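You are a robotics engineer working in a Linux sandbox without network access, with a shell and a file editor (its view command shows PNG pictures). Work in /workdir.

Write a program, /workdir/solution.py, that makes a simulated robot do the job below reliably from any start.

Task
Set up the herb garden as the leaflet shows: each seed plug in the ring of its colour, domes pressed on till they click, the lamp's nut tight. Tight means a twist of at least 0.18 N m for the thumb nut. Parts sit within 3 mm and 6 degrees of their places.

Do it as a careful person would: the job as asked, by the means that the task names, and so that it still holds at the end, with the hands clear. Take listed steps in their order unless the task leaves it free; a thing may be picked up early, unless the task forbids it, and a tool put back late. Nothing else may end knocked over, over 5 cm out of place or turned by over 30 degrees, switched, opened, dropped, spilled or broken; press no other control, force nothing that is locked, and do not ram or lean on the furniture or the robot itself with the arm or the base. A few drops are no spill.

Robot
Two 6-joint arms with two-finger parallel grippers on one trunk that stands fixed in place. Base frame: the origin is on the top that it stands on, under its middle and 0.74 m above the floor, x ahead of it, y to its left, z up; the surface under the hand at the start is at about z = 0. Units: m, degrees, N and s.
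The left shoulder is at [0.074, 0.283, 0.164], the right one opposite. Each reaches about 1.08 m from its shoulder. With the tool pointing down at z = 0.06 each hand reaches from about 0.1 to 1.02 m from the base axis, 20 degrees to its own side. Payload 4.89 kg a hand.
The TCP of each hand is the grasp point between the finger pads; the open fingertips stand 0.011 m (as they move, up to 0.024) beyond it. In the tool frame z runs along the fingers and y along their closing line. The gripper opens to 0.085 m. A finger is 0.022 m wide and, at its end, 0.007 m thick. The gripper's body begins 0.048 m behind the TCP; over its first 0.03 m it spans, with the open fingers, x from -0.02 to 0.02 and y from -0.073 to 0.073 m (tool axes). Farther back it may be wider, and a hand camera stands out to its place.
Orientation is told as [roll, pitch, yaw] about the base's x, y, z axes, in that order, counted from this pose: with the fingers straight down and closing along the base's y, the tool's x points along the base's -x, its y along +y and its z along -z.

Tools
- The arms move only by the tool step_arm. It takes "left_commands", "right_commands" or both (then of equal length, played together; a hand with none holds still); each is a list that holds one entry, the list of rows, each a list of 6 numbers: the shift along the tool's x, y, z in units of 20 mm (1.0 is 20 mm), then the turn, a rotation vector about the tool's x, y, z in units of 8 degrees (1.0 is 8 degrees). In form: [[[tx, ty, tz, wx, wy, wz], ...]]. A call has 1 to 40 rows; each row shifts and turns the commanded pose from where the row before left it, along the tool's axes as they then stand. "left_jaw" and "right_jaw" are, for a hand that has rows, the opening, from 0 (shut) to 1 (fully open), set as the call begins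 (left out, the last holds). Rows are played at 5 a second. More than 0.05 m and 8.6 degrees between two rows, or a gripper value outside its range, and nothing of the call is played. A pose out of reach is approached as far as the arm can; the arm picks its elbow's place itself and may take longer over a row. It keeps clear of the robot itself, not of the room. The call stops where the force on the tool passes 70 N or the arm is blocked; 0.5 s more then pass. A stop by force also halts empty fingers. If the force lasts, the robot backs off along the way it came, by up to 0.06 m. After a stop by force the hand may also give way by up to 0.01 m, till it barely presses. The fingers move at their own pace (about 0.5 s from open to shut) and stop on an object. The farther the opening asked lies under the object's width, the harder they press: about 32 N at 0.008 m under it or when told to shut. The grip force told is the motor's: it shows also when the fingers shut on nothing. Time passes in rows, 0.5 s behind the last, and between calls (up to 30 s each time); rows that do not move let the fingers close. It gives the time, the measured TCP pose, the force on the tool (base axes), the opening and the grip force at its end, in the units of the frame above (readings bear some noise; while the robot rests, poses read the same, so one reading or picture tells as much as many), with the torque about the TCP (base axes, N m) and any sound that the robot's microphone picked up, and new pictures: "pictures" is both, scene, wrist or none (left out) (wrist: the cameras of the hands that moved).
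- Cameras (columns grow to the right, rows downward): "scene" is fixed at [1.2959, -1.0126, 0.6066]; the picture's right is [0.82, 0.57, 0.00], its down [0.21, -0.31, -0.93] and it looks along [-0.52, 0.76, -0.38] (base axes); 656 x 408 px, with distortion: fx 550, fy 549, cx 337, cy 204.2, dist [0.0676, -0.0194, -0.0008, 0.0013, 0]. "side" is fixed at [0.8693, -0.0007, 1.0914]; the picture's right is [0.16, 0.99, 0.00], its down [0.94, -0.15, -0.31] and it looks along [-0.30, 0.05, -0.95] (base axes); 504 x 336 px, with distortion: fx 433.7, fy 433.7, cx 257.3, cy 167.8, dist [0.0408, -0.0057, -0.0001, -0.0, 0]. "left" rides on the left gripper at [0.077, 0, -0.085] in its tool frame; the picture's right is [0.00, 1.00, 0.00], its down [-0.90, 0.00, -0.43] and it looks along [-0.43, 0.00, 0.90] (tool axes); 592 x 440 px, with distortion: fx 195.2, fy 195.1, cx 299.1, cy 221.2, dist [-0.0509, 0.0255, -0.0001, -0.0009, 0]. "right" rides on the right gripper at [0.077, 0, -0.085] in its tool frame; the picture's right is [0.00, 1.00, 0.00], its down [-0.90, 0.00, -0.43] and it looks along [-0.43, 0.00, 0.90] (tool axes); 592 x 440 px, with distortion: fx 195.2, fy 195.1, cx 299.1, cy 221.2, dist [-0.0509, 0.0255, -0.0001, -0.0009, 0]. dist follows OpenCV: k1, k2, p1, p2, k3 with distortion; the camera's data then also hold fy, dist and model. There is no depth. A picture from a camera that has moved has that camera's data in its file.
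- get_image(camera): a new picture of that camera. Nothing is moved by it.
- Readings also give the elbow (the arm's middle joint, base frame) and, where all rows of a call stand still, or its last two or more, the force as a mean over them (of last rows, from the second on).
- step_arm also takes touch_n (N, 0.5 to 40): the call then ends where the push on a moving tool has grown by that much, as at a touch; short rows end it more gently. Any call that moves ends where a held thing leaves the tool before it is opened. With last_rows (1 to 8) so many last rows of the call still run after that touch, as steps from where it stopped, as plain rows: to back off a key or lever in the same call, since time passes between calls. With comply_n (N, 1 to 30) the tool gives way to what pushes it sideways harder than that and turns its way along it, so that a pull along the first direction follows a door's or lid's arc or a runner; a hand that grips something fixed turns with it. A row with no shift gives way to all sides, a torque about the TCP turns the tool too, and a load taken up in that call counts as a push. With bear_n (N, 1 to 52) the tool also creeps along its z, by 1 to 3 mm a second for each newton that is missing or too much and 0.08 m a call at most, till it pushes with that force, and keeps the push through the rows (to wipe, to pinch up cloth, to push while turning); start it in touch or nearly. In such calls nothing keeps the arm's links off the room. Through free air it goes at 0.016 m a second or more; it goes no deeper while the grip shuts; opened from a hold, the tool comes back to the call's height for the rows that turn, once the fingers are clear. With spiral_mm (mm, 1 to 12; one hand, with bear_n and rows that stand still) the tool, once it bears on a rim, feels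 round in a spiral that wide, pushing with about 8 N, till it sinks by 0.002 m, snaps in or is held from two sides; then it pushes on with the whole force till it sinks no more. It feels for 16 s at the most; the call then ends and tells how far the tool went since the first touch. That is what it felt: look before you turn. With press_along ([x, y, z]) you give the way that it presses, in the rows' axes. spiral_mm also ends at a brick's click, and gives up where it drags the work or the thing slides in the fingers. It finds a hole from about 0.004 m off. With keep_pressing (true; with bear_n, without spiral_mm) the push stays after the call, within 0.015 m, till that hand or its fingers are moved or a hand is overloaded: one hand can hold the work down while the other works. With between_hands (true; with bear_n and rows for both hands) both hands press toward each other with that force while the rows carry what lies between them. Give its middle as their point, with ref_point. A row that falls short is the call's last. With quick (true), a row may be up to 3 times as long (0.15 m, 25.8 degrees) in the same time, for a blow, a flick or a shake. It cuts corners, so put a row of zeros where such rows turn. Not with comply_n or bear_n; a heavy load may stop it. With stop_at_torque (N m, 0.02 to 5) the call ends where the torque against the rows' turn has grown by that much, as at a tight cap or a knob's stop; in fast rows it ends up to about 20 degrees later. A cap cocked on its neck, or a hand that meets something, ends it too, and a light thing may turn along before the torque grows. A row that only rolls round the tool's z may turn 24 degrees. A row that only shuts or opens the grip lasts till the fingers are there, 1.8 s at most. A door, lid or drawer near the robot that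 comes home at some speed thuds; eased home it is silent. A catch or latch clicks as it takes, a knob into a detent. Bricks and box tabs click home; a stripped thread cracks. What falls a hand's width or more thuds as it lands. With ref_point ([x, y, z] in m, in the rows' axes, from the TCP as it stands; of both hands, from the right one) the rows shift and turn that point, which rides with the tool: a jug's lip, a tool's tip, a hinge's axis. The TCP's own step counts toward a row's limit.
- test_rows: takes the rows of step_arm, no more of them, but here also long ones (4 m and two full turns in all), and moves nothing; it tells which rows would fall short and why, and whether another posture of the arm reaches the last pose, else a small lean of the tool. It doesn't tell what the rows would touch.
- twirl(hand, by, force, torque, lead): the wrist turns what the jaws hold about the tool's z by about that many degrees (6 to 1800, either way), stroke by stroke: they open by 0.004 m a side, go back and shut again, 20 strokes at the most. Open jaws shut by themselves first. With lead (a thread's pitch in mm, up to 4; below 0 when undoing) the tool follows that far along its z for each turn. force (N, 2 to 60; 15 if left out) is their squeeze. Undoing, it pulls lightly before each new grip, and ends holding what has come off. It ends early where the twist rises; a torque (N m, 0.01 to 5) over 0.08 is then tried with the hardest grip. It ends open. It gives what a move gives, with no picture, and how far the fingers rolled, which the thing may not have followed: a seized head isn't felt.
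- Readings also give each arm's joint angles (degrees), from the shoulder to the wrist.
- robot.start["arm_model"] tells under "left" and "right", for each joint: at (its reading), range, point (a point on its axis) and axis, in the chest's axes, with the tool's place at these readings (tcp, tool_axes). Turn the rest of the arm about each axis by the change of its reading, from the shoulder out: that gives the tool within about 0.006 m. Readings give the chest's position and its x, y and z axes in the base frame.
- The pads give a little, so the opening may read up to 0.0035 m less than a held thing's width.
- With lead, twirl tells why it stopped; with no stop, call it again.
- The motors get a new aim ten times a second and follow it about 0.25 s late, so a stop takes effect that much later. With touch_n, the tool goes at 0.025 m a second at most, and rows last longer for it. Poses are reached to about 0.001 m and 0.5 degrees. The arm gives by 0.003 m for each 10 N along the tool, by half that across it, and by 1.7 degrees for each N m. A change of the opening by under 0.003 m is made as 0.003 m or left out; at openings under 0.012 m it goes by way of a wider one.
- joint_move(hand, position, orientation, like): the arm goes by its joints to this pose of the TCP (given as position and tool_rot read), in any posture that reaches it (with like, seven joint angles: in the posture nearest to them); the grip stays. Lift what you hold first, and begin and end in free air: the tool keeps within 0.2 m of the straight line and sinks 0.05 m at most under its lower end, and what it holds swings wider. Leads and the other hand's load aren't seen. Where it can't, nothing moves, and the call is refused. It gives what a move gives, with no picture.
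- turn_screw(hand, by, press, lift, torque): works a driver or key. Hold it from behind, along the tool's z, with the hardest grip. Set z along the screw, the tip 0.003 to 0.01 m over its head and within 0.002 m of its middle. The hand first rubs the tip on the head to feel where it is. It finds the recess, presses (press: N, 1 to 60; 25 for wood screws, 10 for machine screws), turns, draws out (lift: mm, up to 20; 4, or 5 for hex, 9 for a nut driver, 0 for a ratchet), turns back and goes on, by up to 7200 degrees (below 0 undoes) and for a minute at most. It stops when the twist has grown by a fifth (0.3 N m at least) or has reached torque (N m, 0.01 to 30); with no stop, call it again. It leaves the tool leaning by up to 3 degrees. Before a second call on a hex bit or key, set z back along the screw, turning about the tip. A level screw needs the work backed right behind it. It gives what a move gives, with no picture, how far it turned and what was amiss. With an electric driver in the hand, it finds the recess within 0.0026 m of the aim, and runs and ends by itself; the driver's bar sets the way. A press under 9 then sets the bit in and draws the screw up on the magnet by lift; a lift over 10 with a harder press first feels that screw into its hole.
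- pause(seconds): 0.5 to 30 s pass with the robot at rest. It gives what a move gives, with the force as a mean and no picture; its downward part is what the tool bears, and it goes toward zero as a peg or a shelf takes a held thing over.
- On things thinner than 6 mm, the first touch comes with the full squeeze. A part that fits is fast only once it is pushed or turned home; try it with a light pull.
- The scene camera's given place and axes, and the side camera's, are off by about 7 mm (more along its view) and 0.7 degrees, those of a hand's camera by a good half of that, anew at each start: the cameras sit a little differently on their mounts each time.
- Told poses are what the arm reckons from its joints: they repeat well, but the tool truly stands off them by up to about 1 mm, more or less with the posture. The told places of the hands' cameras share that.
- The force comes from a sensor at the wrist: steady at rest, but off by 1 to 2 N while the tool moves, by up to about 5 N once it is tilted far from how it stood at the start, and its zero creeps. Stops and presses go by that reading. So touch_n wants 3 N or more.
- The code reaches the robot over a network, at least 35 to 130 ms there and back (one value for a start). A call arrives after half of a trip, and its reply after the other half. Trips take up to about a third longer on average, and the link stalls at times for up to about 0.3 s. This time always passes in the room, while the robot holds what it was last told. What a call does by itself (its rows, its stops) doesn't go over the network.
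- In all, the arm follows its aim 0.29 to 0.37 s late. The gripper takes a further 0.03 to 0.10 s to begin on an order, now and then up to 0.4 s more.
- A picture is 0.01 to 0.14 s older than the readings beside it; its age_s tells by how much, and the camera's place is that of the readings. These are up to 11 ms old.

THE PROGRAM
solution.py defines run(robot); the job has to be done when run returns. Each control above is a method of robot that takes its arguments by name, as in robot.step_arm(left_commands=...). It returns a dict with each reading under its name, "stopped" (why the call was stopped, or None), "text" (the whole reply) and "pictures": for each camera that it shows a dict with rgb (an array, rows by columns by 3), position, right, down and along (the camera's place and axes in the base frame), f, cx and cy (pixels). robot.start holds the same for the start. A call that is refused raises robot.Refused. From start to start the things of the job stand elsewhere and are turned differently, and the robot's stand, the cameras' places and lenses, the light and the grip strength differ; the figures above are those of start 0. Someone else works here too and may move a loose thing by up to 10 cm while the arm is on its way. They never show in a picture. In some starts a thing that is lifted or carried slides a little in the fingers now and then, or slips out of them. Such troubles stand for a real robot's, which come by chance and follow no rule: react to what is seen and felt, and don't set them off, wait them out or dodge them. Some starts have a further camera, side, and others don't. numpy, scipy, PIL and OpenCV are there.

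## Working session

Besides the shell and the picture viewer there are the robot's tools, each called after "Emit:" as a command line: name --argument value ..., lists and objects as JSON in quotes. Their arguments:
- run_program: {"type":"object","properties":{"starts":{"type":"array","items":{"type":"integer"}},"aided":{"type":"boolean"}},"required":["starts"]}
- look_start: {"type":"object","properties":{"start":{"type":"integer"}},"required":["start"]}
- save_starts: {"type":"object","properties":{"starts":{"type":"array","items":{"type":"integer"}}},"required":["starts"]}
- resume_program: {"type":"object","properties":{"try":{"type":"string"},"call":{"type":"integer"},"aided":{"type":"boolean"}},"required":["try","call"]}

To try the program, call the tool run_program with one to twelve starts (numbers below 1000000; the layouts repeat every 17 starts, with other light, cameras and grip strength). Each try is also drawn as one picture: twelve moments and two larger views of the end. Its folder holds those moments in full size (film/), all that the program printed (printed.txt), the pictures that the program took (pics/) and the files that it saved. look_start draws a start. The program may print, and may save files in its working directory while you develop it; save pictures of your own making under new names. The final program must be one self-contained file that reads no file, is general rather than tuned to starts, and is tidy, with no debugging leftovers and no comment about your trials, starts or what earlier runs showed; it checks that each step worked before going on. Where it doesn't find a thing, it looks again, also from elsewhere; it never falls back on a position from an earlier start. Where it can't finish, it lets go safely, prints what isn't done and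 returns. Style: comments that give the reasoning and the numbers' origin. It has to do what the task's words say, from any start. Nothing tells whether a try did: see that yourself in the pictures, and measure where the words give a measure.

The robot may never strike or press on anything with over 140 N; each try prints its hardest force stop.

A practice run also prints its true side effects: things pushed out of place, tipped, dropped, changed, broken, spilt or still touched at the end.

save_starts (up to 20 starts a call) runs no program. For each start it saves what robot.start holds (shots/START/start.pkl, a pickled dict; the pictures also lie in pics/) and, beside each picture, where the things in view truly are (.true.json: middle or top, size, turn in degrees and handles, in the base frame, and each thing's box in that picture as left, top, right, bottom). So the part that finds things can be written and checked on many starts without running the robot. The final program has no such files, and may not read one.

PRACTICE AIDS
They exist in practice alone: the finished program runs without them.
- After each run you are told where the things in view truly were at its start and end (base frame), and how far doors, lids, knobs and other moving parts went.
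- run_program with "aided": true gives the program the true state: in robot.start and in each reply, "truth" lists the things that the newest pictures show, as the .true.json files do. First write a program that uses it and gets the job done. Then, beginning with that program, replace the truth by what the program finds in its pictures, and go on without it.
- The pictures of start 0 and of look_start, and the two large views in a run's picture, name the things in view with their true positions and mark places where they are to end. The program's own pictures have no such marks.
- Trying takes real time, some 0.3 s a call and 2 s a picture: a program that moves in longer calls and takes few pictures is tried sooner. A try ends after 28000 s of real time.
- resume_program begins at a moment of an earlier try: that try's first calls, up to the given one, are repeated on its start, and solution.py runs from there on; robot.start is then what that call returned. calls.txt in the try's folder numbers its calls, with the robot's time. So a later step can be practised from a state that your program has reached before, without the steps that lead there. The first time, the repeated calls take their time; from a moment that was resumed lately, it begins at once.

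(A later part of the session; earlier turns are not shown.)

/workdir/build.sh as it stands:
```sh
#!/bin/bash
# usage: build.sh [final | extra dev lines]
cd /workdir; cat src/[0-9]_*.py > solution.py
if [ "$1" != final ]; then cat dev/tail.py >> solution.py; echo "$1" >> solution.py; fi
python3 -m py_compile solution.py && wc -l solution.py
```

```bash
cd /workdir && ./build.sh "STEPS.clear()" && tail -3 solution.py && cat dev/rp.py && cat dev/p1.py
```

```text
1437 solution.py
        print("calls", len(recorder.log), "cpu %.0f wall %.0f" % (_time.process_time(), _time.time() - began))
        _pickle.dump((dict(robot.start), recorder.log), open("record.pkl", "wb"))
STEPS.clear()
"""Replay a recorded try offline.  python3 rp.py RUN [-v] ; module use: replay(RUN, hook)"""
from t0 import *
import os, traceback
names={'herb tank':TANK,'planting deck':DECK,'lamp post':POST,'grow lamp':LAMP,'net basket':BASKET,'basil seed plug':PLUGS['green'],'chive seed plug':PLUGS['purple'],'catnip seed plug':PLUGS['orange'],'clear dome':DOME,'thumb nut':NUT,'herb garden leaflet':LEAFLET}
class End(BaseException): pass
class Replay:
    class Refused(Exception): pass
    def __init__(s,run,upto=None):
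        s.dir='/workdir/runs/'+run; s.start,s.log=pickle.load(open(s.dir+'/record.pkl','rb')); s.n=0; s.upto=upto or len(s.log); s.truth=s.start.get('truth',[]); s.verbose=False
        files=[f for f in sorted(glob.glob(s.dir+'/pics/*.png'),key=lambda f:int(os.path.basename(f).split('_')[0])) if not os.path.basename(f).startswith('000')]; s.files=dict(zip([i+1 for i,l in enumerate(s.log) if l[2].get('pictures')],files))
    def __getattr__(s,name):
        def call(**a):
            if s.n>=s.upto: raise End('end of record')
            if name=='get_image':
                while s.log[s.n][0]!='get_image' and s.n<s.upto-1: s.n+=1; s.catch_up()
            elif s.log[s.n][0]=='get_image' and s.n: # an extra move that the record lacks
                k=s.n
                while s.log[k][0]=='get_image': k-=1
                return s.log[k][2]
            nm,args,r,_=s.log[s.n]; s.n+=1
            if 'refused' in r: raise s.Refused(r['refused'])
            r=dict(r); r['pictures']={c:dict(p,rgb=cv2.imread(s.files[s.n])[:,:,::-1].copy()) for c,p in r['pictures'].items()}
            if r.get('truth'): s.truth=r['truth']
            if s.verbose and nm!='get_image': print('   ',brief(s.n,nm,args,r))
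            return r
        return call
    def catch_up(s):
        r=s.log[s.n-1][2]
        for a in s.arms:
            if a.side+'_position' in r: a.read(r)
def brief(n,nm,args,r):
    h='left' if 'left_commands' in args or args.get('hand')=='left' else 'right'
    return '#%d t=%.0f %s %s rows %d %s -> p %s rot %s F %s w %.1f g %.0f %s %s'%(n,r['t'],nm[:5],h[0],len(args.get(h+'_commands',[[]])[0]),{k:(round(v,3) if isinstance(v,float) else v) for k,v in args.items() if 'commands' not in k and k!='press_along'},np.round(np.array(r[h+'_position'])*1000,1).tolist(),r[h+'_tool_rot'],r[h+'_ft_force'],r[h+'_width']*1000,r[h+'_finger_force'],(r['stopped'] or '')[:75],[l for l in r['text'].split('\n') if l.startswith(('heard','fingers rolled')) or 'leant' in l] or '')
def vs_truth(t,truth):
    c=[x for x in truth if names.get(x['name']) is t.kind]
    if not c: return ''
    lo,hi=t.points.min(0),t.points.max(0); x=min(c,key=lambda x:np.linalg.norm(np.array(x['centre'])-t.middle))
    return ' err %s true yaw %.0f tilt %s'%(np.round((t.middle-x['centre'])*1000,1).tolist(),x['yaw'],x.get('tilt',''))
FITS=[]
def replay(run,upto=None,verbose=True,quiet_search=True):
    R=Replay(run,upto); R.verbose=verbose; fit0,search0,look0,init0=S.fit,S.search,S.Arm.look,S.Arm.__init__; depth=[0]; R.arms=[]; R.views={}
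    def fit(things,views,others,doubt,*a,**k):
        before=[replace(t) for t in things]; sure=fit0(things,views,others,doubt,*a,**k)
        if not depth[0]:
            who=sys._getframe(1).f_code.co_name
            FITS.append(dict(who=who,n=R.n,before=before,after=[replace(t) for t in things],views=list(views),others=[replace(t) for t in others],doubt=doubt,a=a,k=k,sure=sure,truth=R.truth))
            if verbose and (who!='forget_moved' or sure<.55): print('  fit[%d] %s v%s %.2f %s moved %s%s%s'%(len(FITS)-1,who,[v.n for v in views],sure,desc(things[0]),np.round((things[0].middle-before[0].middle)*1000,1).tolist(),vs_truth(things[0],R.truth),' mount %s'%mdesc(k['camera']) if k.get('camera') else ''))
        return sure
    def search(kind,view,*a,**k):
        depth[0]+=1; res=search0(kind,view,*a,**k); depth[0]-=1
        if verbose and res: print('  search v%d'%view.n,[desc(t) for t in res[:4]])
        return res
    def look(self): v=look0(self); v.n=R.n; R.views[R.n]=v; return v
    def init(self,*a): init0(self,*a); R.arms.append(self)
    S.fit,S.search,S.Arm.look,S.Arm.__init__=fit,search,look,init
    g0=S.Gardener.__init__
    def ginit(self,r): g0(self,r); R.g=self
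    S.Gardener.__init__=ginit
    try: S.run(R)
    except End as e: print(e)
    except Exception: traceback.print_exc()
    S.fit,S.search,S.Arm.look,S.Arm.__init__,S.Gardener.__init__=fit0,search0,look0,init0,g0
    return R
def show(ids,scale=2,crop=True,path='../tmp/a.png',width=1800):
    sheet([overlay(v,FITS[i]['after'],FITS[i]['others'],scale=scale,crop=crop,text='%d v%d %.2f'%(i,v.n,FITS[i]['sure'])) for i in ids for v in FITS[i]['views']],path,width)
if __name__=='__main__':
    R=replay(sys.argv[1],int(sys.argv[2]) if len(sys.argv)>2 and sys.argv[2]!='0' else None)
    if len(sys.argv)>3: show(list(map(int,sys.argv[3].split(','))),scale=float(sys.argv[4]) if len(sys.argv)>4 else 2,crop=len(sys.argv)<=5)
from t0 import *
names={'herb tank':TANK,'planting deck':DECK,'lamp post':POST,'grow lamp':LAMP,'net basket':BASKET,'basil seed plug':PLUGS['green'],'chive seed plug':PLUGS['purple'],'catnip seed plug':PLUGS['orange'],'clear dome':DOME,'thumb nut':NUT}
leaf=np.load('../tmp/leaf2.npy')
def world(s):
    T=[]
    for t in json.load(open(f'/workdir/shots/{s}/pics/000_side.true.json'))['things']:
        k=names.get(t['name'])
        if not k: continue
        th=Thing(k,turn(Z,t['yaw']) if k is not POST else turn(Z,t["yaw"]+(90 if abs(np.sin(np.radians(t["yaw"])))>.7 else 0))@turn(X,90))
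        if k is POST and th.pose[1,2]<0: th.pose=turn(Z,180)@th.pose
        th.pose[:3,3]=np.r_[np.array(t['centre'][:2])-th.middle[:2],t['foot_top_z'][0]-th.foot]; T.append(th)
    x,y,a=leaf[s]; T.append(Thing(LEAFLET,frame((x,y,0))@turn(Z,a)@frame((0,-.074,0))))
    return T
if __name__=='__main__':
  for s in map(int,sys.argv[1].split(',')):
    robot=types.SimpleNamespace(start=pickle.load(open(f'../shots/{s}/start.pkl','rb')))
    g=Gardener(robot); W=world(s); g.fixed=[W[-1]]; g.built={'tank':[t for t in W if t.kind is TANK][0]}; g.loose=[t for t in W[:-1] if t.kind is not TANK]
    out=[]; t0=time.time()
    for name,kind,sup,off in STEPS:
        seat=g.seat(g.built[sup],off)
        P=[t for t in g.loose if t.kind is kind]
        if not P: out.append(name+' MISSING'); g.built[name]=Thing(kind,seat); continue
        cost,gr,part=min([(*g.room(arm,p).best_grasp(p,seat),p) for p in P for arm in(g.right,g.left)],key=lambda o:o[0])
        if gr is None: out.append(name+' NONE')
        else:
            room=g.room(gr.arm,part); tool=part.pose@gr.hold; c2,spin=room.best_seat(kind,gr.hold,seat,gr.width+SPARE,tool); t2=seat@turn(Z,spin)@gr.hold; j1,j2=gr.arm.solve(tool),gr.arm.solve(t2)
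            out.append('%s:%s c%.1f tilt%d j6 %d>%d L%d/%d'%(name[-5:],gr.arm.side[0],cost,angle(tool[:3,2],-Z),j1[5],j2[5],room.for_links(j1)*1000,room.for_links(j2)*1000)+('' if kind.round else ' cam%d'%angle(t2[:3,0]*(1,1,0),seat[:3,1])))
        part.pose=seat; g.loose.remove(part); g.built[name]=part
    print(s,'tank yaw %d'%heading(g.built['tank'].pose),'%.1fs'%(time.time()-t0),' | '.join(out))
```

Emit:
run_program --starts '[1,2,3,4,5,6,7,8,9,10,11,12]' --aided true

```text
start 1: the program ran to its end; ended at 110 s after 37 calls; force stops 0; side effects: none; picture: runs/010_start1/film.png
truly, at the start (base frame, m): herb tank middle [0.528, -0.111, 0.038], turned 166.0 degrees; planting deck middle [0.448, -0.425, 0.016], turned 96.0 degrees; net basket middle [0.554, -0.504, 0.035], turned 96.0 degrees; basil seed plug middle [0.629, 0.232, 0.04], turned 91.0 degrees; net basket middle [0.545, -0.415, 0.035], turned 96.0 degrees; chive seed plug middle [0.631, 0.097, 0.04], turned 91.0 degrees; net basket middle [0.535, -0.326, 0.035], turned 96.0 degrees; catnip seed plug middle [0.63, 0.164, 0.04], turned 91.0 degrees; lamp post middle [0.56, 0.197, 0.022], turned -179.0 degrees; grow lamp middle [0.459, 0.196, 0.019], turned 91.0 degrees; clear dome middle [0.63, -0.496, 0.023], turned 96.0 degrees; clear dome middle [0.62, -0.407, 0.023], turned 96.0 degrees; clear dome middle [0.61, -0.318, 0.023], turned 96.0 degrees; thumb nut middle [0.629, 0.297, 0.013], turned 91.0 degrees; herb garden tray middle [0.523, -0.417, 0.008], turned 96.0 degrees; herb garden tray middle [0.538, 0.196, 0.009], turned 91.0 degrees
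truly, at the end (base frame, m): herb tank middle [0.528, -0.111, 0.038], turned 166.0 degrees; planting deck middle [0.448, -0.425, 0.016], turned 96.0 degrees; net basket middle [0.554, -0.504, 0.035], turned 96.0 degrees; basil seed plug middle [0.629, 0.232, 0.04], turned 91.0 degrees; net basket middle [0.545, -0.415, 0.035], turned 96.0 degrees; chive seed plug middle [0.631, 0.097, 0.04], turned 91.0 degrees; net basket middle [0.535, -0.326, 0.035], turned 96.0 degrees; catnip seed plug middle [0.63, 0.164, 0.04], turned 91.0 degrees; lamp post middle [0.56, 0.197, 0.022], turned -179.0 degrees; grow lamp middle [0.459, 0.196, 0.019], turned 91.0 degrees; clear dome middle [0.63, -0.496, 0.023], turned 96.0 degrees; clear dome middle [0.62, -0.407, 0.023], turned 96.0 degrees; clear dome middle [0.61, -0.318, 0.023], turned 96.0 degrees; thumb nut middle [0.629, 0.297, 0.013], turned 91.0 degrees; herb garden tray middle [0.523, -0.417, 0.008], turned 96.0 degrees; green shorts middle [0.286, -0.712, 0.036], its own corners (two of the hem, then the upper outer ends) [[0.246, -0.76, 0.005], [0.356, -0.74, 0.005], [0.373, -0.763, 0.03], [0.243, -0.803, 0.009]], the middle of its top edge [0.371, -0.72, 0.049], 19% lying open
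calls 37 cpu 20 wall 115

start 2: the program ran to its end; ended at 108 s after 37 calls; force stops 0; side effects: none; picture: runs/010_start2/film.png
truly, at the start (base frame, m): herb tank middle [0.463, -0.093, 0.038], turned -33.0 degrees; planting deck middle [0.386, -0.408, 0.016], turned 89.0 degrees; net basket middle [0.481, -0.5, 0.035], turned 89.0 degrees; basil seed plug middle [0.568, 0.238, 0.04], turned 87.0 degrees; net basket middle [0.483, -0.41, 0.035], turned 89.0 degrees; chive seed plug middle [0.56, 0.103, 0.04], turned 87.0 degrees; net basket middle [0.486, -0.321, 0.035], turned 89.0 degrees; catnip seed plug middle [0.564, 0.17, 0.04], turned 87.0 degrees; lamp post middle [0.496, 0.207, 0.022], turned 177.0 degrees; grow lamp middle [0.396, 0.213, 0.019], turned 87.0 degrees; clear dome middle [0.557, -0.502, 0.023], turned 89.0 degrees; clear dome middle [0.559, -0.412, 0.023], turned 89.0 degrees; clear dome middle [0.562, -0.323, 0.023], turned 89.0 degrees; thumb nut middle [0.572, 0.303, 0.013], turned 87.0 degrees; herb garden tray middle [0.461, -0.41, 0.008], turned 89.0 degrees; herb garden tray middle [0.474, 0.208, 0.009], turned 87.0 degrees
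truly, at the end (base frame, m): herb tank middle [0.463, -0.093, 0.038], turned -33.0 degrees; planting deck middle [0.386, -0.408, 0.016], turned 89.0 degrees; net basket middle [0.481, -0.5, 0.035], turned 89.0 degrees; basil seed plug middle [0.568, 0.238, 0.04], turned 87.0 degrees; net basket middle [0.483, -0.41, 0.035], turned 89.0 degrees; chive seed plug middle [0.56, 0.103, 0.04], turned 87.0 degrees; net basket middle [0.486, -0.321, 0.035], turned 89.0 degrees; catnip seed plug middle [0.564, 0.17, 0.04], turned 87.0 degrees; lamp post middle [0.496, 0.207, 0.022], turned 177.0 degrees; grow lamp middle [0.396, 0.213, 0.019], turned 87.0 degrees; clear dome middle [0.557, -0.502, 0.023], turned 89.0 degrees; clear dome middle [0.559, -0.412, 0.023], turned 89.0 degrees; clear dome middle [0.562, -0.323, 0.023], turned 89.0 degrees; thumb nut middle [0.572, 0.303, 0.013], turned 87.0 degrees; herb garden tray middle [0.461, -0.41, 0.008], turned 89.0 degrees; green shorts middle [0.236, -0.712, 0.036], its own corners (two of the hem, then the upper outer ends) [[0.196, -0.76, 0.005], [0.306, -0.74, 0.005], [0.323, -0.763, 0.03], [0.193, -0.803, 0.009]], the middle of its top edge [0.321, -0.72, 0.049], 19% lying open
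calls 37 cpu 18 wall 114

start 3: the program ran to its end; ended at 106 s after 35 calls; force stops 0; side effects: none; picture: runs/010_start3/film.png
truly, at the start (base frame, m): herb tank middle [0.512, -0.121, 0.038], turned 90.0 degrees; planting deck middle [0.435, -0.431, 0.016], turned 92.0 degrees; net basket middle [0.535, -0.517, 0.035], turned 92.0 degrees; basil seed plug middle [0.618, 0.244, 0.04], turned 89.0 degrees; net basket middle [0.532, -0.428, 0.035], turned 92.0 degrees; chive seed plug middle [0.615, 0.109, 0.04], turned 89.0 degrees; net basket middle [0.529, -0.338, 0.035], turned 92.0 degrees; catnip seed plug middle [0.616, 0.176, 0.04], turned 89.0 degrees; lamp post middle [0.547, 0.211, 0.022], turned 179.0 degrees; grow lamp middle [0.447, 0.212, 0.019], turned 89.0 degrees; clear dome middle [0.611, -0.515, 0.023], turned 92.0 degrees; clear dome middle [0.608, -0.425, 0.023], turned 92.0 degrees; clear dome middle [0.605, -0.336, 0.023], turned 92.0 degrees; thumb nut middle [0.619, 0.309, 0.013], turned 89.0 degrees; herb garden tray middle [0.51, -0.428, 0.008], turned 92.0 degrees; herb garden tray middle [0.525, 0.211, 0.009], turned 89.0 degrees
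truly, at the end (base frame, m): herb tank middle [0.512, -0.121, 0.038], turned 90.0 degrees; planting deck middle [0.435, -0.431, 0.016], turned 92.0 degrees; net basket middle [0.535, -0.517, 0.035], turned 92.0 degrees; basil seed plug middle [0.618, 0.244, 0.04], turned 89.0 degrees; net basket middle [0.532, -0.428, 0.035], turned 92.0 degrees; chive seed plug middle [0.615, 0.109, 0.04], turned 89.0 degrees; net basket middle [0.529, -0.338, 0.035], turned 92.0 degrees; catnip seed plug middle [0.616, 0.176, 0.04], turned 89.0 degrees; lamp post middle [0.547, 0.211, 0.022], turned 179.0 degrees; grow lamp middle [0.447, 0.212, 0.019], turned 89.0 degrees; clear dome middle [0.611, -0.515, 0.023], turned 92.0 degrees; clear dome middle [0.608, -0.425, 0.023], turned 92.0 degrees; clear dome middle [0.605, -0.336, 0.023], turned 92.0 degrees; thumb nut middle [0.619, 0.309, 0.013], turned 89.0 degrees; herb garden tray middle [0.51, -0.428, 0.008], turned 92.0 degrees; green shorts middle [0.286, -0.712, 0.036], its own corners (two of the hem, then the upper outer ends) [[0.246, -0.76, 0.005], [0.356, -0.741, 0.005], [0.373, -0.763, 0.03], [0.243, -0.803, 0.009]], the middle of its top edge [0.371, -0.72, 0.049], 19% lying open
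   # 14 ['the right upper arm leant on something, up to 10 N']
Looking from elsewhere: the right arm can't get there.
calls 35 cpu 17 wall 113

start 4: the program ran to its end; ended at 168 s after 57 calls; force stops 0; side effects: none; picture: runs/010_start4/film.png
truly, at the start (base frame, m): herb tank middle [0.532, -0.114, 0.038], turned -158.0 degrees; planting deck middle [0.453, -0.406, 0.016], turned 83.0 degrees; net basket middle [0.538, -0.507, 0.035], turned 83.0 degrees; basil seed plug middle [0.634, 0.264, 0.04], turned 88.0 degrees; net basket middle [0.55, -0.418, 0.035], turned 83.0 degrees; chive seed plug middle [0.628, 0.129, 0.04], turned 88.0 degrees; net basket middle [0.561, -0.33, 0.035], turned 83.0 degrees; catnip seed plug middle [0.631, 0.196, 0.04], turned 88.0 degrees; lamp post middle [0.562, 0.232, 0.022], turned 178.0 degrees; grow lamp middle [0.462, 0.236, 0.019], turned 88.0 degrees; clear dome middle [0.614, -0.517, 0.023], turned 83.0 degrees; clear dome middle [0.625, -0.428, 0.023], turned 83.0 degrees; clear dome middle [0.636, -0.339, 0.023], turned 83.0 degrees; thumb nut middle [0.636, 0.329, 0.013], turned 88.0 degrees; herb garden tray middle [0.54, 0.233, 0.009], turned 88.0 degrees; herb garden tray middle [0.528, -0.416, 0.008], turned 83.0 degrees
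truly, at the end (base frame, m): herb tank middle [0.532, -0.114, 0.038], turned -158.0 degrees; planting deck middle [0.453, -0.406, 0.016], turned 83.0 degrees; net basket middle [0.538, -0.507, 0.035], turned 83.0 degrees; basil seed plug middle [0.634, 0.264, 0.04], turned 88.0 degrees; net basket middle [0.55, -0.418, 0.035], turned 83.0 degrees; chive seed plug middle [0.628, 0.129, 0.04], turned 88.0 degrees; net basket middle [0.561, -0.33, 0.035], turned 83.0 degrees; catnip seed plug middle [0.631, 0.196, 0.04], turned 88.0 degrees; lamp post middle [0.562, 0.232, 0.022], turned 178.0 degrees; grow lamp middle [0.462, 0.236, 0.019], turned 88.0 degrees; clear dome middle [0.614, -0.517, 0.023], turned 83.0 degrees; clear dome middle [0.625, -0.428, 0.023], turned 83.0 degrees; clear dome middle [0.636, -0.339, 0.023], turned 83.0 degrees; thumb nut middle [0.636, 0.329, 0.013], turned 88.0 degrees; herb garden tray middle [0.528, -0.416, 0.008], turned 83.0 degrees; green shorts middle [0.286, -0.712, 0.036], its own corners (two of the hem, then the upper outer ends) [[0.246, -0.76, 0.005], [0.356, -0.741, 0.005], [0.373, -0.763, 0.03], [0.243, -0.803, 0.009]], the middle of its top edge [0.371, -0.72, 0.049], 19% lying open
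Looking again: the tank is not where it was seen.
calls 57 cpu 17 wall 141

start 5: the program ran to its end; ended at 103 s after 35 calls; force stops 0; side effects: none; picture: runs/010_start5/film.png
truly, at the start (base frame, m): herb tank middle [0.518, -0.142, 0.038], turned 7.0 degrees; planting deck middle [0.433, -0.432, 0.016], turned 92.0 degrees; net basket middle [0.533, -0.519, 0.035], turned 92.0 degrees; basil seed plug middle [0.634, 0.262, 0.04], turned 90.0 degrees; net basket middle [0.53, -0.429, 0.035], turned 92.0 degrees; chive seed plug middle [0.635, 0.127, 0.04], turned 90.0 degrees; net basket middle [0.527, -0.34, 0.035], turned 92.0 degrees; catnip seed plug middle [0.634, 0.194, 0.04], turned 90.0 degrees; lamp post middle [0.564, 0.227, 0.022], turned -180.0 degrees; grow lamp middle [0.464, 0.227, 0.019], turned 90.0 degrees; clear dome middle [0.609, -0.516, 0.023], turned 92.0 degrees; clear dome middle [0.606, -0.427, 0.023], turned 92.0 degrees; clear dome middle [0.603, -0.337, 0.023], turned 92.0 degrees; thumb nut middle [0.634, 0.327, 0.013], turned 90.0 degrees; herb garden tray middle [0.542, 0.227, 0.009], turned 90.0 degrees; herb garden tray middle [0.508, -0.43, 0.008], turned 92.0 degrees
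truly, at the end (base frame, m): herb tank middle [0.518, -0.142, 0.038], turned 7.0 degrees; planting deck middle [0.436, -0.432, 0.016], turned 91.0 degrees; net basket middle [0.535, -0.52, 0.035], turned 91.0 degrees; basil seed plug middle [0.634, 0.262, 0.04], turned 90.0 degrees; net basket middle [0.533, -0.43, 0.035], turned 91.0 degrees; chive seed plug middle [0.635, 0.127, 0.04], turned 90.0 degrees; net basket middle [0.53, -0.34, 0.035], turned 91.0 degrees; catnip seed plug middle [0.634, 0.194, 0.04], turned 90.0 degrees; lamp post middle [0.564, 0.227, 0.022], turned -180.0 degrees; grow lamp middle [0.464, 0.227, 0.019], turned 90.0 degrees; clear dome middle [0.611, -0.518, 0.023], turned 91.0 degrees; clear dome middle [0.609, -0.428, 0.023], turned 91.0 degrees; clear dome middle [0.606, -0.338, 0.023], turned 91.0 degrees; thumb nut middle [0.634, 0.327, 0.013], turned 90.0 degrees; herb garden tray middle [0.511, -0.431, 0.008], turned 91.0 degrees; green shorts middle [0.286, -0.712, 0.036], its own corners (two of the hem, then the upper outer ends) [[0.246, -0.76, 0.005], [0.356, -0.74, 0.005], [0.373, -0.763, 0.03], [0.243, -0.803, 0.009]], the middle of its top edge [0.371, -0.72, 0.049], 19% lying open
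   # 14 ['the right upper arm leant on something, up to 11 N']
Looking from elsewhere: the right arm can't get there.
calls 35 cpu 14 wall 122

start 6: the program ran to its end; ended at 106 s after 37 calls; force stops 0; side effects: none; picture: runs/010_start6/film.png
truly, at the start (base frame, m): herb tank middle [0.518, -0.066, 0.038], turned -152.0 degrees; planting deck middle [0.45, -0.376, 0.016], turned 90.0 degrees; net basket middle [0.548, -0.466, 0.035], turned 90.0 degrees; basil seed plug middle [0.612, 0.289, 0.04], turned 90.0 degrees; net basket middle [0.547, -0.376, 0.035], turned 90.0 degrees; chive seed plug middle [0.612, 0.154, 0.04], turned 90.0 degrees; net basket middle [0.547, -0.286, 0.035], turned 90.0 degrees; catnip seed plug middle [0.612, 0.221, 0.04], turned 90.0 degrees; lamp post middle [0.542, 0.255, 0.022], turned 180.0 degrees; grow lamp middle [0.442, 0.254, 0.019], turned 90.0 degrees; clear dome middle [0.624, -0.465, 0.023], turned 90.0 degrees; clear dome middle [0.623, -0.376, 0.023], turned 90.0 degrees; clear dome middle [0.623, -0.286, 0.023], turned 90.0 degrees; thumb nut middle [0.612, 0.354, 0.013], turned 90.0 degrees; herb garden tray middle [0.52, 0.254, 0.009], turned 90.0 degrees; herb garden tray middle [0.525, -0.376, 0.008], turned 90.0 degrees
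truly, at the end (base frame, m): herb tank middle [0.518, -0.066, 0.038], turned -152.0 degrees; planting deck middle [0.45, -0.376, 0.016], turned 90.0 degrees; net basket middle [0.548, -0.466, 0.035], turned 90.0 degrees; basil seed plug middle [0.612, 0.289, 0.04], turned 90.0 degrees; net basket middle [0.547, -0.376, 0.035], turned 90.0 degrees; chive seed plug middle [0.612, 0.154, 0.04], turned 90.0 degrees; net basket middle [0.547, -0.286, 0.035], turned 90.0 degrees; catnip seed plug middle [0.612, 0.221, 0.04], turned 90.0 degrees; lamp post middle [0.542, 0.255, 0.022], turned 180.0 degrees; grow lamp middle [0.442, 0.254, 0.019], turned 90.0 degrees; clear dome middle [0.624, -0.465, 0.023], turned 90.0 degrees; clear dome middle [0.623, -0.376, 0.023], turned 90.0 degrees; clear dome middle [0.623, -0.286, 0.023], turned 90.0 degrees; thumb nut middle [0.612, 0.354, 0.013], turned 90.0 degrees; herb garden tray middle [0.525, -0.376, 0.008], turned 90.0 degrees; green shorts middle [0.286, -0.662, 0.036], its own corners (two of the hem, then the upper outer ends) [[0.246, -0.71, 0.005], [0.356, -0.691, 0.005], [0.373, -0.713, 0.03], [0.243, -0.753, 0.009]], the middle of its top edge [0.371, -0.67, 0.049], 19% lying open
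calls 37 cpu 16 wall 110

start 7: the program ran to its end; ended at 107 s after 37 calls; force stops 0; side effects: none; picture: runs/010_start7/film.png
truly, at the start (base frame, m): herb tank middle [0.548, -0.097, 0.038], turned 16.0 degrees; planting deck middle [0.44, -0.395, 0.016], turned 85.0 degrees; net basket middle [0.529, -0.492, 0.035], turned 85.0 degrees; basil seed plug middle [0.618, 0.212, 0.04], turned 84.0 degrees; net basket middle [0.536, -0.402, 0.035], turned 85.0 degrees; chive seed plug middle [0.604, 0.077, 0.04], turned 84.0 degrees; net basket middle [0.544, -0.313, 0.035], turned 85.0 degrees; catnip seed plug middle [0.611, 0.144, 0.04], turned 84.0 degrees; lamp post middle [0.545, 0.185, 0.022], turned 174.0 degrees; grow lamp middle [0.445, 0.195, 0.019], turned 84.0 degrees; clear dome middle [0.605, -0.498, 0.023], turned 85.0 degrees; clear dome middle [0.612, -0.409, 0.023], turned 85.0 degrees; clear dome middle [0.619, -0.319, 0.023], turned 85.0 degrees; thumb nut middle [0.625, 0.276, 0.013], turned 84.0 degrees; herb garden tray middle [0.515, -0.401, 0.008], turned 85.0 degrees; herb garden tray middle [0.523, 0.186, 0.009], turned 84.0 degrees
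truly, at the end (base frame, m): herb tank middle [0.548, -0.097, 0.038], turned 16.0 degrees; planting deck middle [0.44, -0.395, 0.016], turned 85.0 degrees; net basket middle [0.529, -0.492, 0.035], turned 85.0 degrees; basil seed plug middle [0.618, 0.212, 0.04], turned 84.0 degrees; net basket middle [0.536, -0.402, 0.035], turned 85.0 degrees; chive seed plug middle [0.604, 0.077, 0.04], turned 84.0 degrees; net basket middle [0.544, -0.313, 0.035], turned 85.0 degrees; catnip seed plug middle [0.611, 0.144, 0.04], turned 84.0 degrees; lamp post middle [0.545, 0.185, 0.022], turned 174.0 degrees; grow lamp middle [0.445, 0.195, 0.019], turned 84.0 degrees; clear dome middle [0.605, -0.498, 0.023], turned 85.0 degrees; clear dome middle [0.612, -0.409, 0.023], turned 85.0 degrees; clear dome middle [0.619, -0.319, 0.023], turned 85.0 degrees; thumb nut middle [0.625, 0.276, 0.013], turned 84.0 degrees; herb garden tray middle [0.515, -0.401, 0.008], turned 85.0 degrees; green shorts middle [0.286, -0.712, 0.036], its own corners (two of the hem, then the upper outer ends) [[0.246, -0.76, 0.005], [0.356, -0.741, 0.005], [0.373, -0.763, 0.03], [0.243, -0.803, 0.009]], the middle of its top edge [0.371, -0.72, 0.049], 19% lying open
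calls 37 cpu 17 wall 103

start 8: the program ran to its end; ended at 105 s after 37 calls; force stops 0; side effects: none; picture: runs/010_start8/film.png
truly, at the start (base frame, m): herb tank middle [0.549, -0.111, 0.038], turned -172.0 degrees; planting deck middle [0.451, -0.407, 0.016], turned 84.0 degrees; net basket middle [0.539, -0.505, 0.035], turned 84.0 degrees; basil seed plug middle [0.628, 0.237, 0.04], turned 94.0 degrees; net basket middle [0.548, -0.416, 0.035], turned 84.0 degrees; chive seed plug middle [0.637, 0.102, 0.04], turned 94.0 degrees; net basket middle [0.557, -0.327, 0.035], turned 84.0 degrees; catnip seed plug middle [0.633, 0.169, 0.04], turned 94.0 degrees; lamp post middle [0.561, 0.198, 0.022], turned -176.0 degrees; grow lamp middle [0.46, 0.191, 0.019], turned 94.0 degrees; clear dome middle [0.615, -0.512, 0.023], turned 84.0 degrees; clear dome middle [0.624, -0.423, 0.023], turned 84.0 degrees; clear dome middle [0.632, -0.334, 0.023], turned 84.0 degrees; thumb nut middle [0.624, 0.302, 0.013], turned 94.0 degrees; herb garden tray middle [0.526, -0.414, 0.008], turned 84.0 degrees; herb garden tray middle [0.539, 0.196, 0.009], turned 94.0 degrees
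truly, at the end (base frame, m): herb tank middle [0.549, -0.111, 0.038], turned -172.0 degrees; planting deck middle [0.451, -0.407, 0.016], turned 84.0 degrees; net basket middle [0.539, -0.505, 0.035], turned 84.0 degrees; basil seed plug middle [0.628, 0.237, 0.04], turned 94.0 degrees; net basket middle [0.548, -0.416, 0.035], turned 84.0 degrees; chive seed plug middle [0.637, 0.102, 0.04], turned 94.0 degrees; net basket middle [0.557, -0.327, 0.035], turned 84.0 degrees; catnip seed plug middle [0.633, 0.169, 0.04], turned 94.0 degrees; lamp post middle [0.561, 0.198, 0.022], turned -176.0 degrees; grow lamp middle [0.46, 0.191, 0.019], turned 94.0 degrees; clear dome middle [0.615, -0.512, 0.023], turned 84.0 degrees; clear dome middle [0.624, -0.423, 0.023], turned 84.0 degrees; clear dome middle [0.632, -0.334, 0.023], turned 84.0 degrees; thumb nut middle [0.624, 0.302, 0.013], turned 94.0 degrees; herb garden tray middle [0.526, -0.414, 0.008], turned 84.0 degrees; green shorts middle [0.286, -0.712, 0.036], its own corners (two of the hem, then the upper outer ends) [[0.246, -0.76, 0.005], [0.356, -0.741, 0.005], [0.373, -0.763, 0.03], [0.243, -0.803, 0.009]], the middle of its top edge [0.371, -0.72, 0.049], 19% lying open
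calls 37 cpu 16 wall 111

start 9: the program ran to its end; ended at 163 s after 57 calls; force stops 0; side effects: none; picture: runs/010_start9/film.png
truly, at the start (base frame, m): herb tank middle [0.506, -0.037, 0.038], turned 158.0 degrees; planting deck middle [0.45, -0.315, 0.016], turned 87.0 degrees; net basket middle [0.543, -0.409, 0.035], turned 87.0 degrees; basil seed plug middle [0.621, 0.304, 0.04], turned 84.0 degrees; net basket middle [0.547, -0.32, 0.035], turned 87.0 degrees; chive seed plug middle [0.606, 0.17, 0.04], turned 84.0 degrees; net basket middle [0.551, -0.23, 0.035], turned 87.0 degrees; catnip seed plug middle [0.613, 0.237, 0.04], turned 84.0 degrees; lamp post middle [0.547, 0.277, 0.022], turned 174.0 degrees; grow lamp middle [0.447, 0.288, 0.019], turned 84.0 degrees; clear dome middle [0.619, -0.413, 0.023], turned 87.0 degrees; clear dome middle [0.623, -0.323, 0.023], turned 87.0 degrees; clear dome middle [0.627, -0.234, 0.023], turned 87.0 degrees; thumb nut middle [0.628, 0.369, 0.013], turned 84.0 degrees; herb garden tray middle [0.525, 0.279, 0.009], turned 84.0 degrees; herb garden tray middle [0.525, -0.319, 0.008], turned 87.0 degrees
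truly, at the end (base frame, m): herb tank middle [0.506, -0.037, 0.038], turned 158.0 degrees; planting deck middle [0.45, -0.315, 0.016], turned 87.0 degrees; net basket middle [0.543, -0.409, 0.035], turned 87.0 degrees; basil seed plug middle [0.621, 0.304, 0.04], turned 84.0 degrees; net basket middle [0.547, -0.32, 0.035], turned 87.0 degrees; chive seed plug middle [0.606, 0.17, 0.04], turned 84.0 degrees; net basket middle [0.551, -0.23, 0.035], turned 87.0 degrees; catnip seed plug middle [0.613, 0.237, 0.04], turned 84.0 degrees; lamp post middle [0.547, 0.277, 0.022], turned 174.0 degrees; grow lamp middle [0.447, 0.288, 0.019], turned 84.0 degrees; clear dome middle [0.619, -0.413, 0.023], turned 87.0 degrees; clear dome middle [0.623, -0.323, 0.023], turned 87.0 degrees; clear dome middle [0.627, -0.234, 0.023], turned 87.0 degrees; thumb nut middle [0.628, 0.369, 0.013], turned 84.0 degrees; green shorts middle [0.286, -0.612, 0.036], its own corners (two of the hem, then the upper outer ends) [[0.246, -0.66, 0.005], [0.356, -0.641, 0.005], [0.373, -0.663, 0.03], [0.243, -0.703, 0.009]], the middle of its top edge [0.371, -0.62, 0.049], 19% lying open; clothes basket middle [0.295, -0.61, 0.043], turned 90.0 degrees
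Looking again: the tank is not where it was seen.
calls 57 cpu 18 wall 141

start 10: the program ran to its end; ended at 111 s after 41 calls; force stops 0; side effects: none; picture: runs/010_start10/film.png
truly, at the start (base frame, m): herb tank middle [0.544, -0.144, 0.038], turned -12.0 degrees; planting deck middle [0.441, -0.403, 0.016], turned 85.0 degrees; net basket middle [0.53, -0.501, 0.035], turned 85.0 degrees; basil seed plug middle [0.626, 0.238, 0.04], turned 87.0 degrees; net basket middle [0.537, -0.411, 0.035], turned 85.0 degrees; chive seed plug middle [0.619, 0.104, 0.04], turned 87.0 degrees; net basket middle [0.545, -0.322, 0.035], turned 85.0 degrees; catnip seed plug middle [0.622, 0.171, 0.04], turned 87.0 degrees; lamp post middle [0.554, 0.208, 0.022], turned 177.0 degrees; grow lamp middle [0.454, 0.212, 0.019], turned 87.0 degrees; clear dome middle [0.606, -0.507, 0.023], turned 85.0 degrees; clear dome middle [0.613, -0.417, 0.023], turned 85.0 degrees; clear dome middle [0.62, -0.328, 0.023], turned 85.0 degrees; thumb nut middle [0.629, 0.303, 0.013], turned 87.0 degrees; herb garden tray middle [0.516, -0.409, 0.008], turned 85.0 degrees; herb garden tray middle [0.532, 0.208, 0.009], turned 87.0 degrees
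truly, at the end (base frame, m): herb tank middle [0.566, -0.048, 0.038], turned -13.0 degrees; planting deck middle [0.441, -0.403, 0.016], turned 85.0 degrees; net basket middle [0.53, -0.501, 0.035], turned 85.0 degrees; basil seed plug middle [0.626, 0.238, 0.04], turned 87.0 degrees; net basket middle [0.537, -0.411, 0.035], turned 85.0 degrees; chive seed plug middle [0.619, 0.104, 0.04], turned 87.0 degrees; net basket middle [0.545, -0.322, 0.035], turned 85.0 degrees; catnip seed plug middle [0.622, 0.171, 0.04], turned 87.0 degrees; lamp post middle [0.554, 0.208, 0.022], turned 177.0 degrees; grow lamp middle [0.454, 0.212, 0.019], turned 87.0 degrees; clear dome middle [0.606, -0.507, 0.023], turned 85.0 degrees; clear dome middle [0.613, -0.417, 0.023], turned 85.0 degrees; clear dome middle [0.62, -0.328, 0.023], turned 85.0 degrees; thumb nut middle [0.629, 0.303, 0.013], turned 87.0 degrees; herb garden tray middle [0.516, -0.409, 0.008], turned 85.0 degrees; green shorts middle [0.286, -0.712, 0.036], its own corners (two of the hem, then the upper outer ends) [[0.246, -0.76, 0.005], [0.356, -0.741, 0.005], [0.373, -0.763, 0.03], [0.243, -0.803, 0.009]], the middle of its top edge [0.371, -0.72, 0.049], 19% lying open
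Looking again: the tank is not where it was seen.
Looking from elsewhere: the right arm can't get there.
calls 41 cpu 14 wall 111

start 11: the program ran to its end; ended at 108 s after 37 calls; force stops 0; side effects: none; picture: runs/010_start11/film.png
truly, at the start (base frame, m): herb tank middle [0.53, -0.132, 0.038], turned -154.0 degrees; planting deck middle [0.442, -0.414, 0.016], turned 88.0 degrees; net basket middle [0.535, -0.507, 0.035], turned 88.0 degrees; basil seed plug middle [0.606, 0.276, 0.04], turned 98.0 degrees; net basket middle [0.539, -0.417, 0.035], turned 88.0 degrees; chive seed plug middle [0.626, 0.142, 0.04], turned 98.0 degrees; net basket middle [0.542, -0.328, 0.035], turned 88.0 degrees; catnip seed plug middle [0.616, 0.209, 0.04], turned 98.0 degrees; lamp post middle [0.542, 0.231, 0.022], turned -172.0 degrees; grow lamp middle [0.443, 0.216, 0.019], turned 98.0 degrees; clear dome middle [0.611, -0.51, 0.023], turned 88.0 degrees; clear dome middle [0.614, -0.42, 0.023], turned 88.0 degrees; clear dome middle [0.618, -0.331, 0.023], turned 88.0 degrees; thumb nut middle [0.597, 0.34, 0.013], turned 98.0 degrees; herb garden tray middle [0.52, 0.228, 0.009], turned 98.0 degrees; herb garden tray middle [0.517, -0.417, 0.008], turned 88.0 degrees
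truly, at the end (base frame, m): herb tank middle [0.53, -0.132, 0.038], turned -154.0 degrees; planting deck middle [0.442, -0.414, 0.016], turned 88.0 degrees; net basket middle [0.535, -0.507, 0.035], turned 88.0 degrees; basil seed plug middle [0.606, 0.276, 0.04], turned 98.0 degrees; net basket middle [0.539, -0.417, 0.035], turned 88.0 degrees; chive seed plug middle [0.626, 0.142, 0.04], turned 98.0 degrees; net basket middle [0.542, -0.328, 0.035], turned 88.0 degrees; catnip seed plug middle [0.616, 0.209, 0.04], turned 98.0 degrees; lamp post middle [0.542, 0.231, 0.022], turned -172.0 degrees; grow lamp middle [0.443, 0.216, 0.019], turned 98.0 degrees; clear dome middle [0.611, -0.51, 0.023], turned 88.0 degrees; clear dome middle [0.614, -0.42, 0.023], turned 88.0 degrees; clear dome middle [0.618, -0.331, 0.023], turned 88.0 degrees; thumb nut middle [0.597, 0.34, 0.013], turned 98.0 degrees; herb garden tray middle [0.517, -0.417, 0.008], turned 88.0 degrees; green shorts middle [0.286, -0.712, 0.036], its own corners (two of the hem, then the upper outer ends) [[0.246, -0.76, 0.005], [0.356, -0.741, 0.005], [0.373, -0.763, 0.03], [0.243, -0.803, 0.009]], the middle of its top edge [0.371, -0.72, 0.049], 19% lying open
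calls 37 cpu 16 wall 111

start 12: the program ran to its end; ended at 87 s after 30 calls; force stops 0; side effects: herbs leaflet is still touched; picture: runs/010_start12/film.png
truly, at the start (base frame, m): herb tank middle [0.482, -0.095, 0.038], turned 12.0 degrees; planting deck middle [0.391, -0.354, 0.016], turned 87.0 degrees; net basket middle [0.483, -0.448, 0.035], turned 87.0 degrees; basil seed plug middle [0.571, 0.278, 0.04], turned 96.0 degrees; net basket middle [0.488, -0.358, 0.035], turned 87.0 degrees; chive seed plug middle [0.586, 0.143, 0.04], turned 96.0 degrees; net basket middle [0.492, -0.269, 0.035], turned 87.0 degrees; catnip seed plug middle [0.579, 0.21, 0.04], turned 96.0 degrees; lamp post middle [0.505, 0.236, 0.022], turned -174.0 degrees; grow lamp middle [0.406, 0.225, 0.019], turned 96.0 degrees; clear dome middle [0.559, -0.452, 0.023], turned 87.0 degrees; clear dome middle [0.564, -0.362, 0.023], turned 87.0 degrees; clear dome middle [0.568, -0.273, 0.023], turned 87.0 degrees; thumb nut middle [0.565, 0.342, 0.013], turned 96.0 degrees; herb garden tray middle [0.484, 0.233, 0.009], turned 96.0 degrees; herb garden tray middle [0.466, -0.357, 0.008], turned 87.0 degrees
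truly, at the end (base frame, m): herb tank middle [0.482, -0.095, 0.038], turned 12.0 degrees; planting deck middle [0.391, -0.354, 0.016], turned 87.0 degrees; net basket middle [0.483, -0.448, 0.035], turned 87.0 degrees; basil seed plug middle [0.571, 0.278, 0.04], turned 96.0 degrees; net basket middle [0.488, -0.359, 0.035], turned 87.0 degrees; chive seed plug middle [0.586, 0.143, 0.04], turned 96.0 degrees; net basket middle [0.492, -0.269, 0.035], turned 87.0 degrees; catnip seed plug middle [0.579, 0.21, 0.04], turned 96.0 degrees; lamp post middle [0.505, 0.236, 0.022], turned -174.0 degrees; grow lamp middle [0.406, 0.225, 0.019], turned 96.0 degrees; clear dome middle [0.559, -0.452, 0.023], turned 87.0 degrees; clear dome middle [0.564, -0.362, 0.023], turned 87.0 degrees; clear dome middle [0.568, -0.273, 0.023], turned 87.0 degrees; thumb nut middle [0.565, 0.342, 0.013], turned 96.0 degrees; herb garden tray middle [0.466, -0.357, 0.008], turned 87.0 degrees; green shorts middle [0.236, -0.662, 0.036], its own corners (two of the hem, then the upper outer ends) [[0.196, -0.71, 0.005], [0.306, -0.691, 0.005], [0.323, -0.713, 0.03], [0.193, -0.753, 0.009]], the middle of its top edge [0.321, -0.67, 0.049], 19% lying open
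Looking from elsewhere: the right arm can't get there.
Looking from elsewhere: the right arm can't get there.
Looking from elsewhere: the right arm can't get there.
calls 30 cpu 11 wall 122
```

```bash
cd /workdir/dev && cat t0.py && python3 - <<'E'
import pickle,glob,numpy as np
for s in range(1,13):
    st,log=pickle.load(open(f'../runs/010_start{s}/record.pkl','rb'))
    L=[]
    for i,(n,a,r,_) in enumerate(log):
        for t in r.get('truth',[]) or []:
            if 'leaflet' in t['name']:
                e=(tuple(np.round(t['centre'],3)),t['yaw'],t.get('tilt'))
                if not L or L[-1][1]!=e: L.append((i+1,e))
    print(s,L)
E
```

```text
import sys, json, time, pickle, numpy as np, cv2, glob, types
src=''.join(open(f).read() for f in sorted(glob.glob('/workdir/src/[0-9]_*.py')))
S=types.ModuleType('S'); sys.modules['S']=S; open('/workdir/tmp/S.py','w').write(src); exec(compile(src,'/workdir/tmp/S.py','exec'),S.__dict__)
from S import *
from meas import sheet
def loadpic(path):
    j=json.load(open(path+'.json')); j['rgb']=cv2.imread(path+'.png')[:,:,::-1].copy()
    for k in('position','right','down','along'): j[k]=np.array(j[k])
    return j
_st=pickle.load(open('/workdir/shots/0/start.pkl','rb'))
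def _told(p): return frame(p['position'],Rotation.from_matrix(np.c_[p['right'],p['down'],p['along']]).as_matrix())
_M={h:relative(frame(_st[h+'_position'],np.diag([-1.,1,-1])),_told(_st['pictures'][h])) for h in('left','right')}
def cam(m):
    c=Camera(); c.mount=twist(np.r_[np.array(m[:3])*1e-3,np.radians(m[3:])],np.zeros(3)); return c
CAM0={'left':cam([4.4,2.1,-3.5,.05,0,-.24]),'right':cam([3.3,2.1,-7.7,-.09,-.6,-.24])}
def view0(path,w=0.085,camera=None):
    p=loadpic('/workdir/runs/'+path); h='left' if 'left' in path else 'right'
    v=View(p,camera or CAM0[h],_told(p)@np.linalg.inv(_M[h]),w); v.name=path; return v
def overlay(v,things,others=(),scale=2,crop=True,hand=False,text=''):
    P,pull,off,found,col=observe(things,v,others,2); u=v.project(P) if len(P) else np.empty((0,2)); H,W=v.lab.shape[:2]
    x0,y0,x1,y1=0,0,W,H
    if crop and len(u): x0,y0=np.maximum(u.min(0)-14,0).astype(int); x1,y1=np.minimum(u.max(0)+14,[W,H]).astype(int)
    im=cv2.resize(v.picture['rgb'][y0:y1,x0:x1],None,fx=scale,fy=scale,interpolation=cv2.INTER_CUBIC)
    if hand:
        gx,gy=np.meshgrid(np.arange(x0,x1,4.),np.arange(y0,y1,4.)); pj=v.picture
        K=np.array([[pj['f'],0,pj['cx']],[0,pj['fy'],pj['cy']],[0,0,1]]); x=cv2.undistortPoints(np.c_[gx.ravel(),gy.ravel()].reshape(-1,1,2),K,np.array(pj['dist'],float)).reshape(-1,2)
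        d,_=v.first_hit(carry(v.pose,np.c_[x,np.ones(len(x))]),v.hand.solids(),1.5e-3)
        for a,b in zip(gx.ravel()[np.isfinite(d)],gy.ravel()[np.isfinite(d)]): im[int((b-y0)*scale),int((a-x0)*scale)]=(0,255,255)
    for a,o,f,c in zip(u,off,found,col):
        k=((0,0,255) if c else (0,200,255)) if f and abs(o)<1 else (255,0,0)
        cv2.circle(im,(int(round((a[0]-x0+.5)*scale-.5)),int(round((a[1]-y0+.5)*scale-.5))),1,k,-1)
    if text: cv2.putText(im,text,(2,11),0,.4,(255,255,0))
    return im
def desc(t): return '%s (%.1f %.1f %.1f) yaw %.1f tilt %.1f'%(t.kind.name,*(t.pose[:3,3]*1000),heading(t.pose),t.tilt)
def mdesc(c): return np.round(np.r_[c.mount[:3,3]*1000,Rotation.from_matrix(c.mount[:3,:3]).as_rotvec(degrees=True)],2)
1 [(2, ((np.float64(0.218), np.float64(0.011), np.float64(0.133)), 98.0, 0))]
2 [(2, ((np.float64(0.209), np.float64(0.027), np.float64(0.133)), 88.0, 0))]
3 [(1, ((np.float64(0.221), np.float64(-0.138), np.float64(0.133)), 82.0, 0)), (15, ((np.float64(0.252), np.float64(-0.139), np.float64(0.133)), 87.0, 0))]
4 [(1, ((np.float64(0.244), np.float64(-0.01), np.float64(0.133)), 99.0, 0))]
5 [(1, ((np.float64(0.209), np.float64(-0.146), np.float64(0.133)), 96.0, 0)), (15, ((np.float64(0.231), np.float64(-0.153), np.float64(0.133)), 100.0, 0))]
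6 [(2, ((np.float64(0.22), np.float64(-0.008), np.float64(0.133)), 89.0, 0))]
7 [(1, ((np.float64(0.208), np.float64(-0.029), np.float64(0.133)), 89.0, 0)), (17, ((np.float64(0.216), np.float64(-0.031), np.float64(0.133)), 91.0, 0))]
8 [(2, ((np.float64(0.23), np.float64(0.006), np.float64(0.133)), 81.0, 0))]
9 [(2, ((np.float64(0.22), np.float64(0.042), np.float64(0.133)), 87.0, 0))]
10 [(2, ((np.float64(0.199), np.float64(-0.097), np.float64(0.133)), 97.0, 0)), (23, ((np.float64(0.207), np.float64(-0.099), np.float64(0.133)), 99.0, 0))]
11 [(1, ((np.float64(0.203), np.float64(-0.074), np.float64(0.133)), 101.0, 0))]
12 [(1, ((np.float64(0.16), np.float64(-0.067), np.float64(0.133)), 89.0, 0)), (16, ((np.float64(0.201), np.float64(-0.085), np.float64(0.135)), 99.0, 1))]
```

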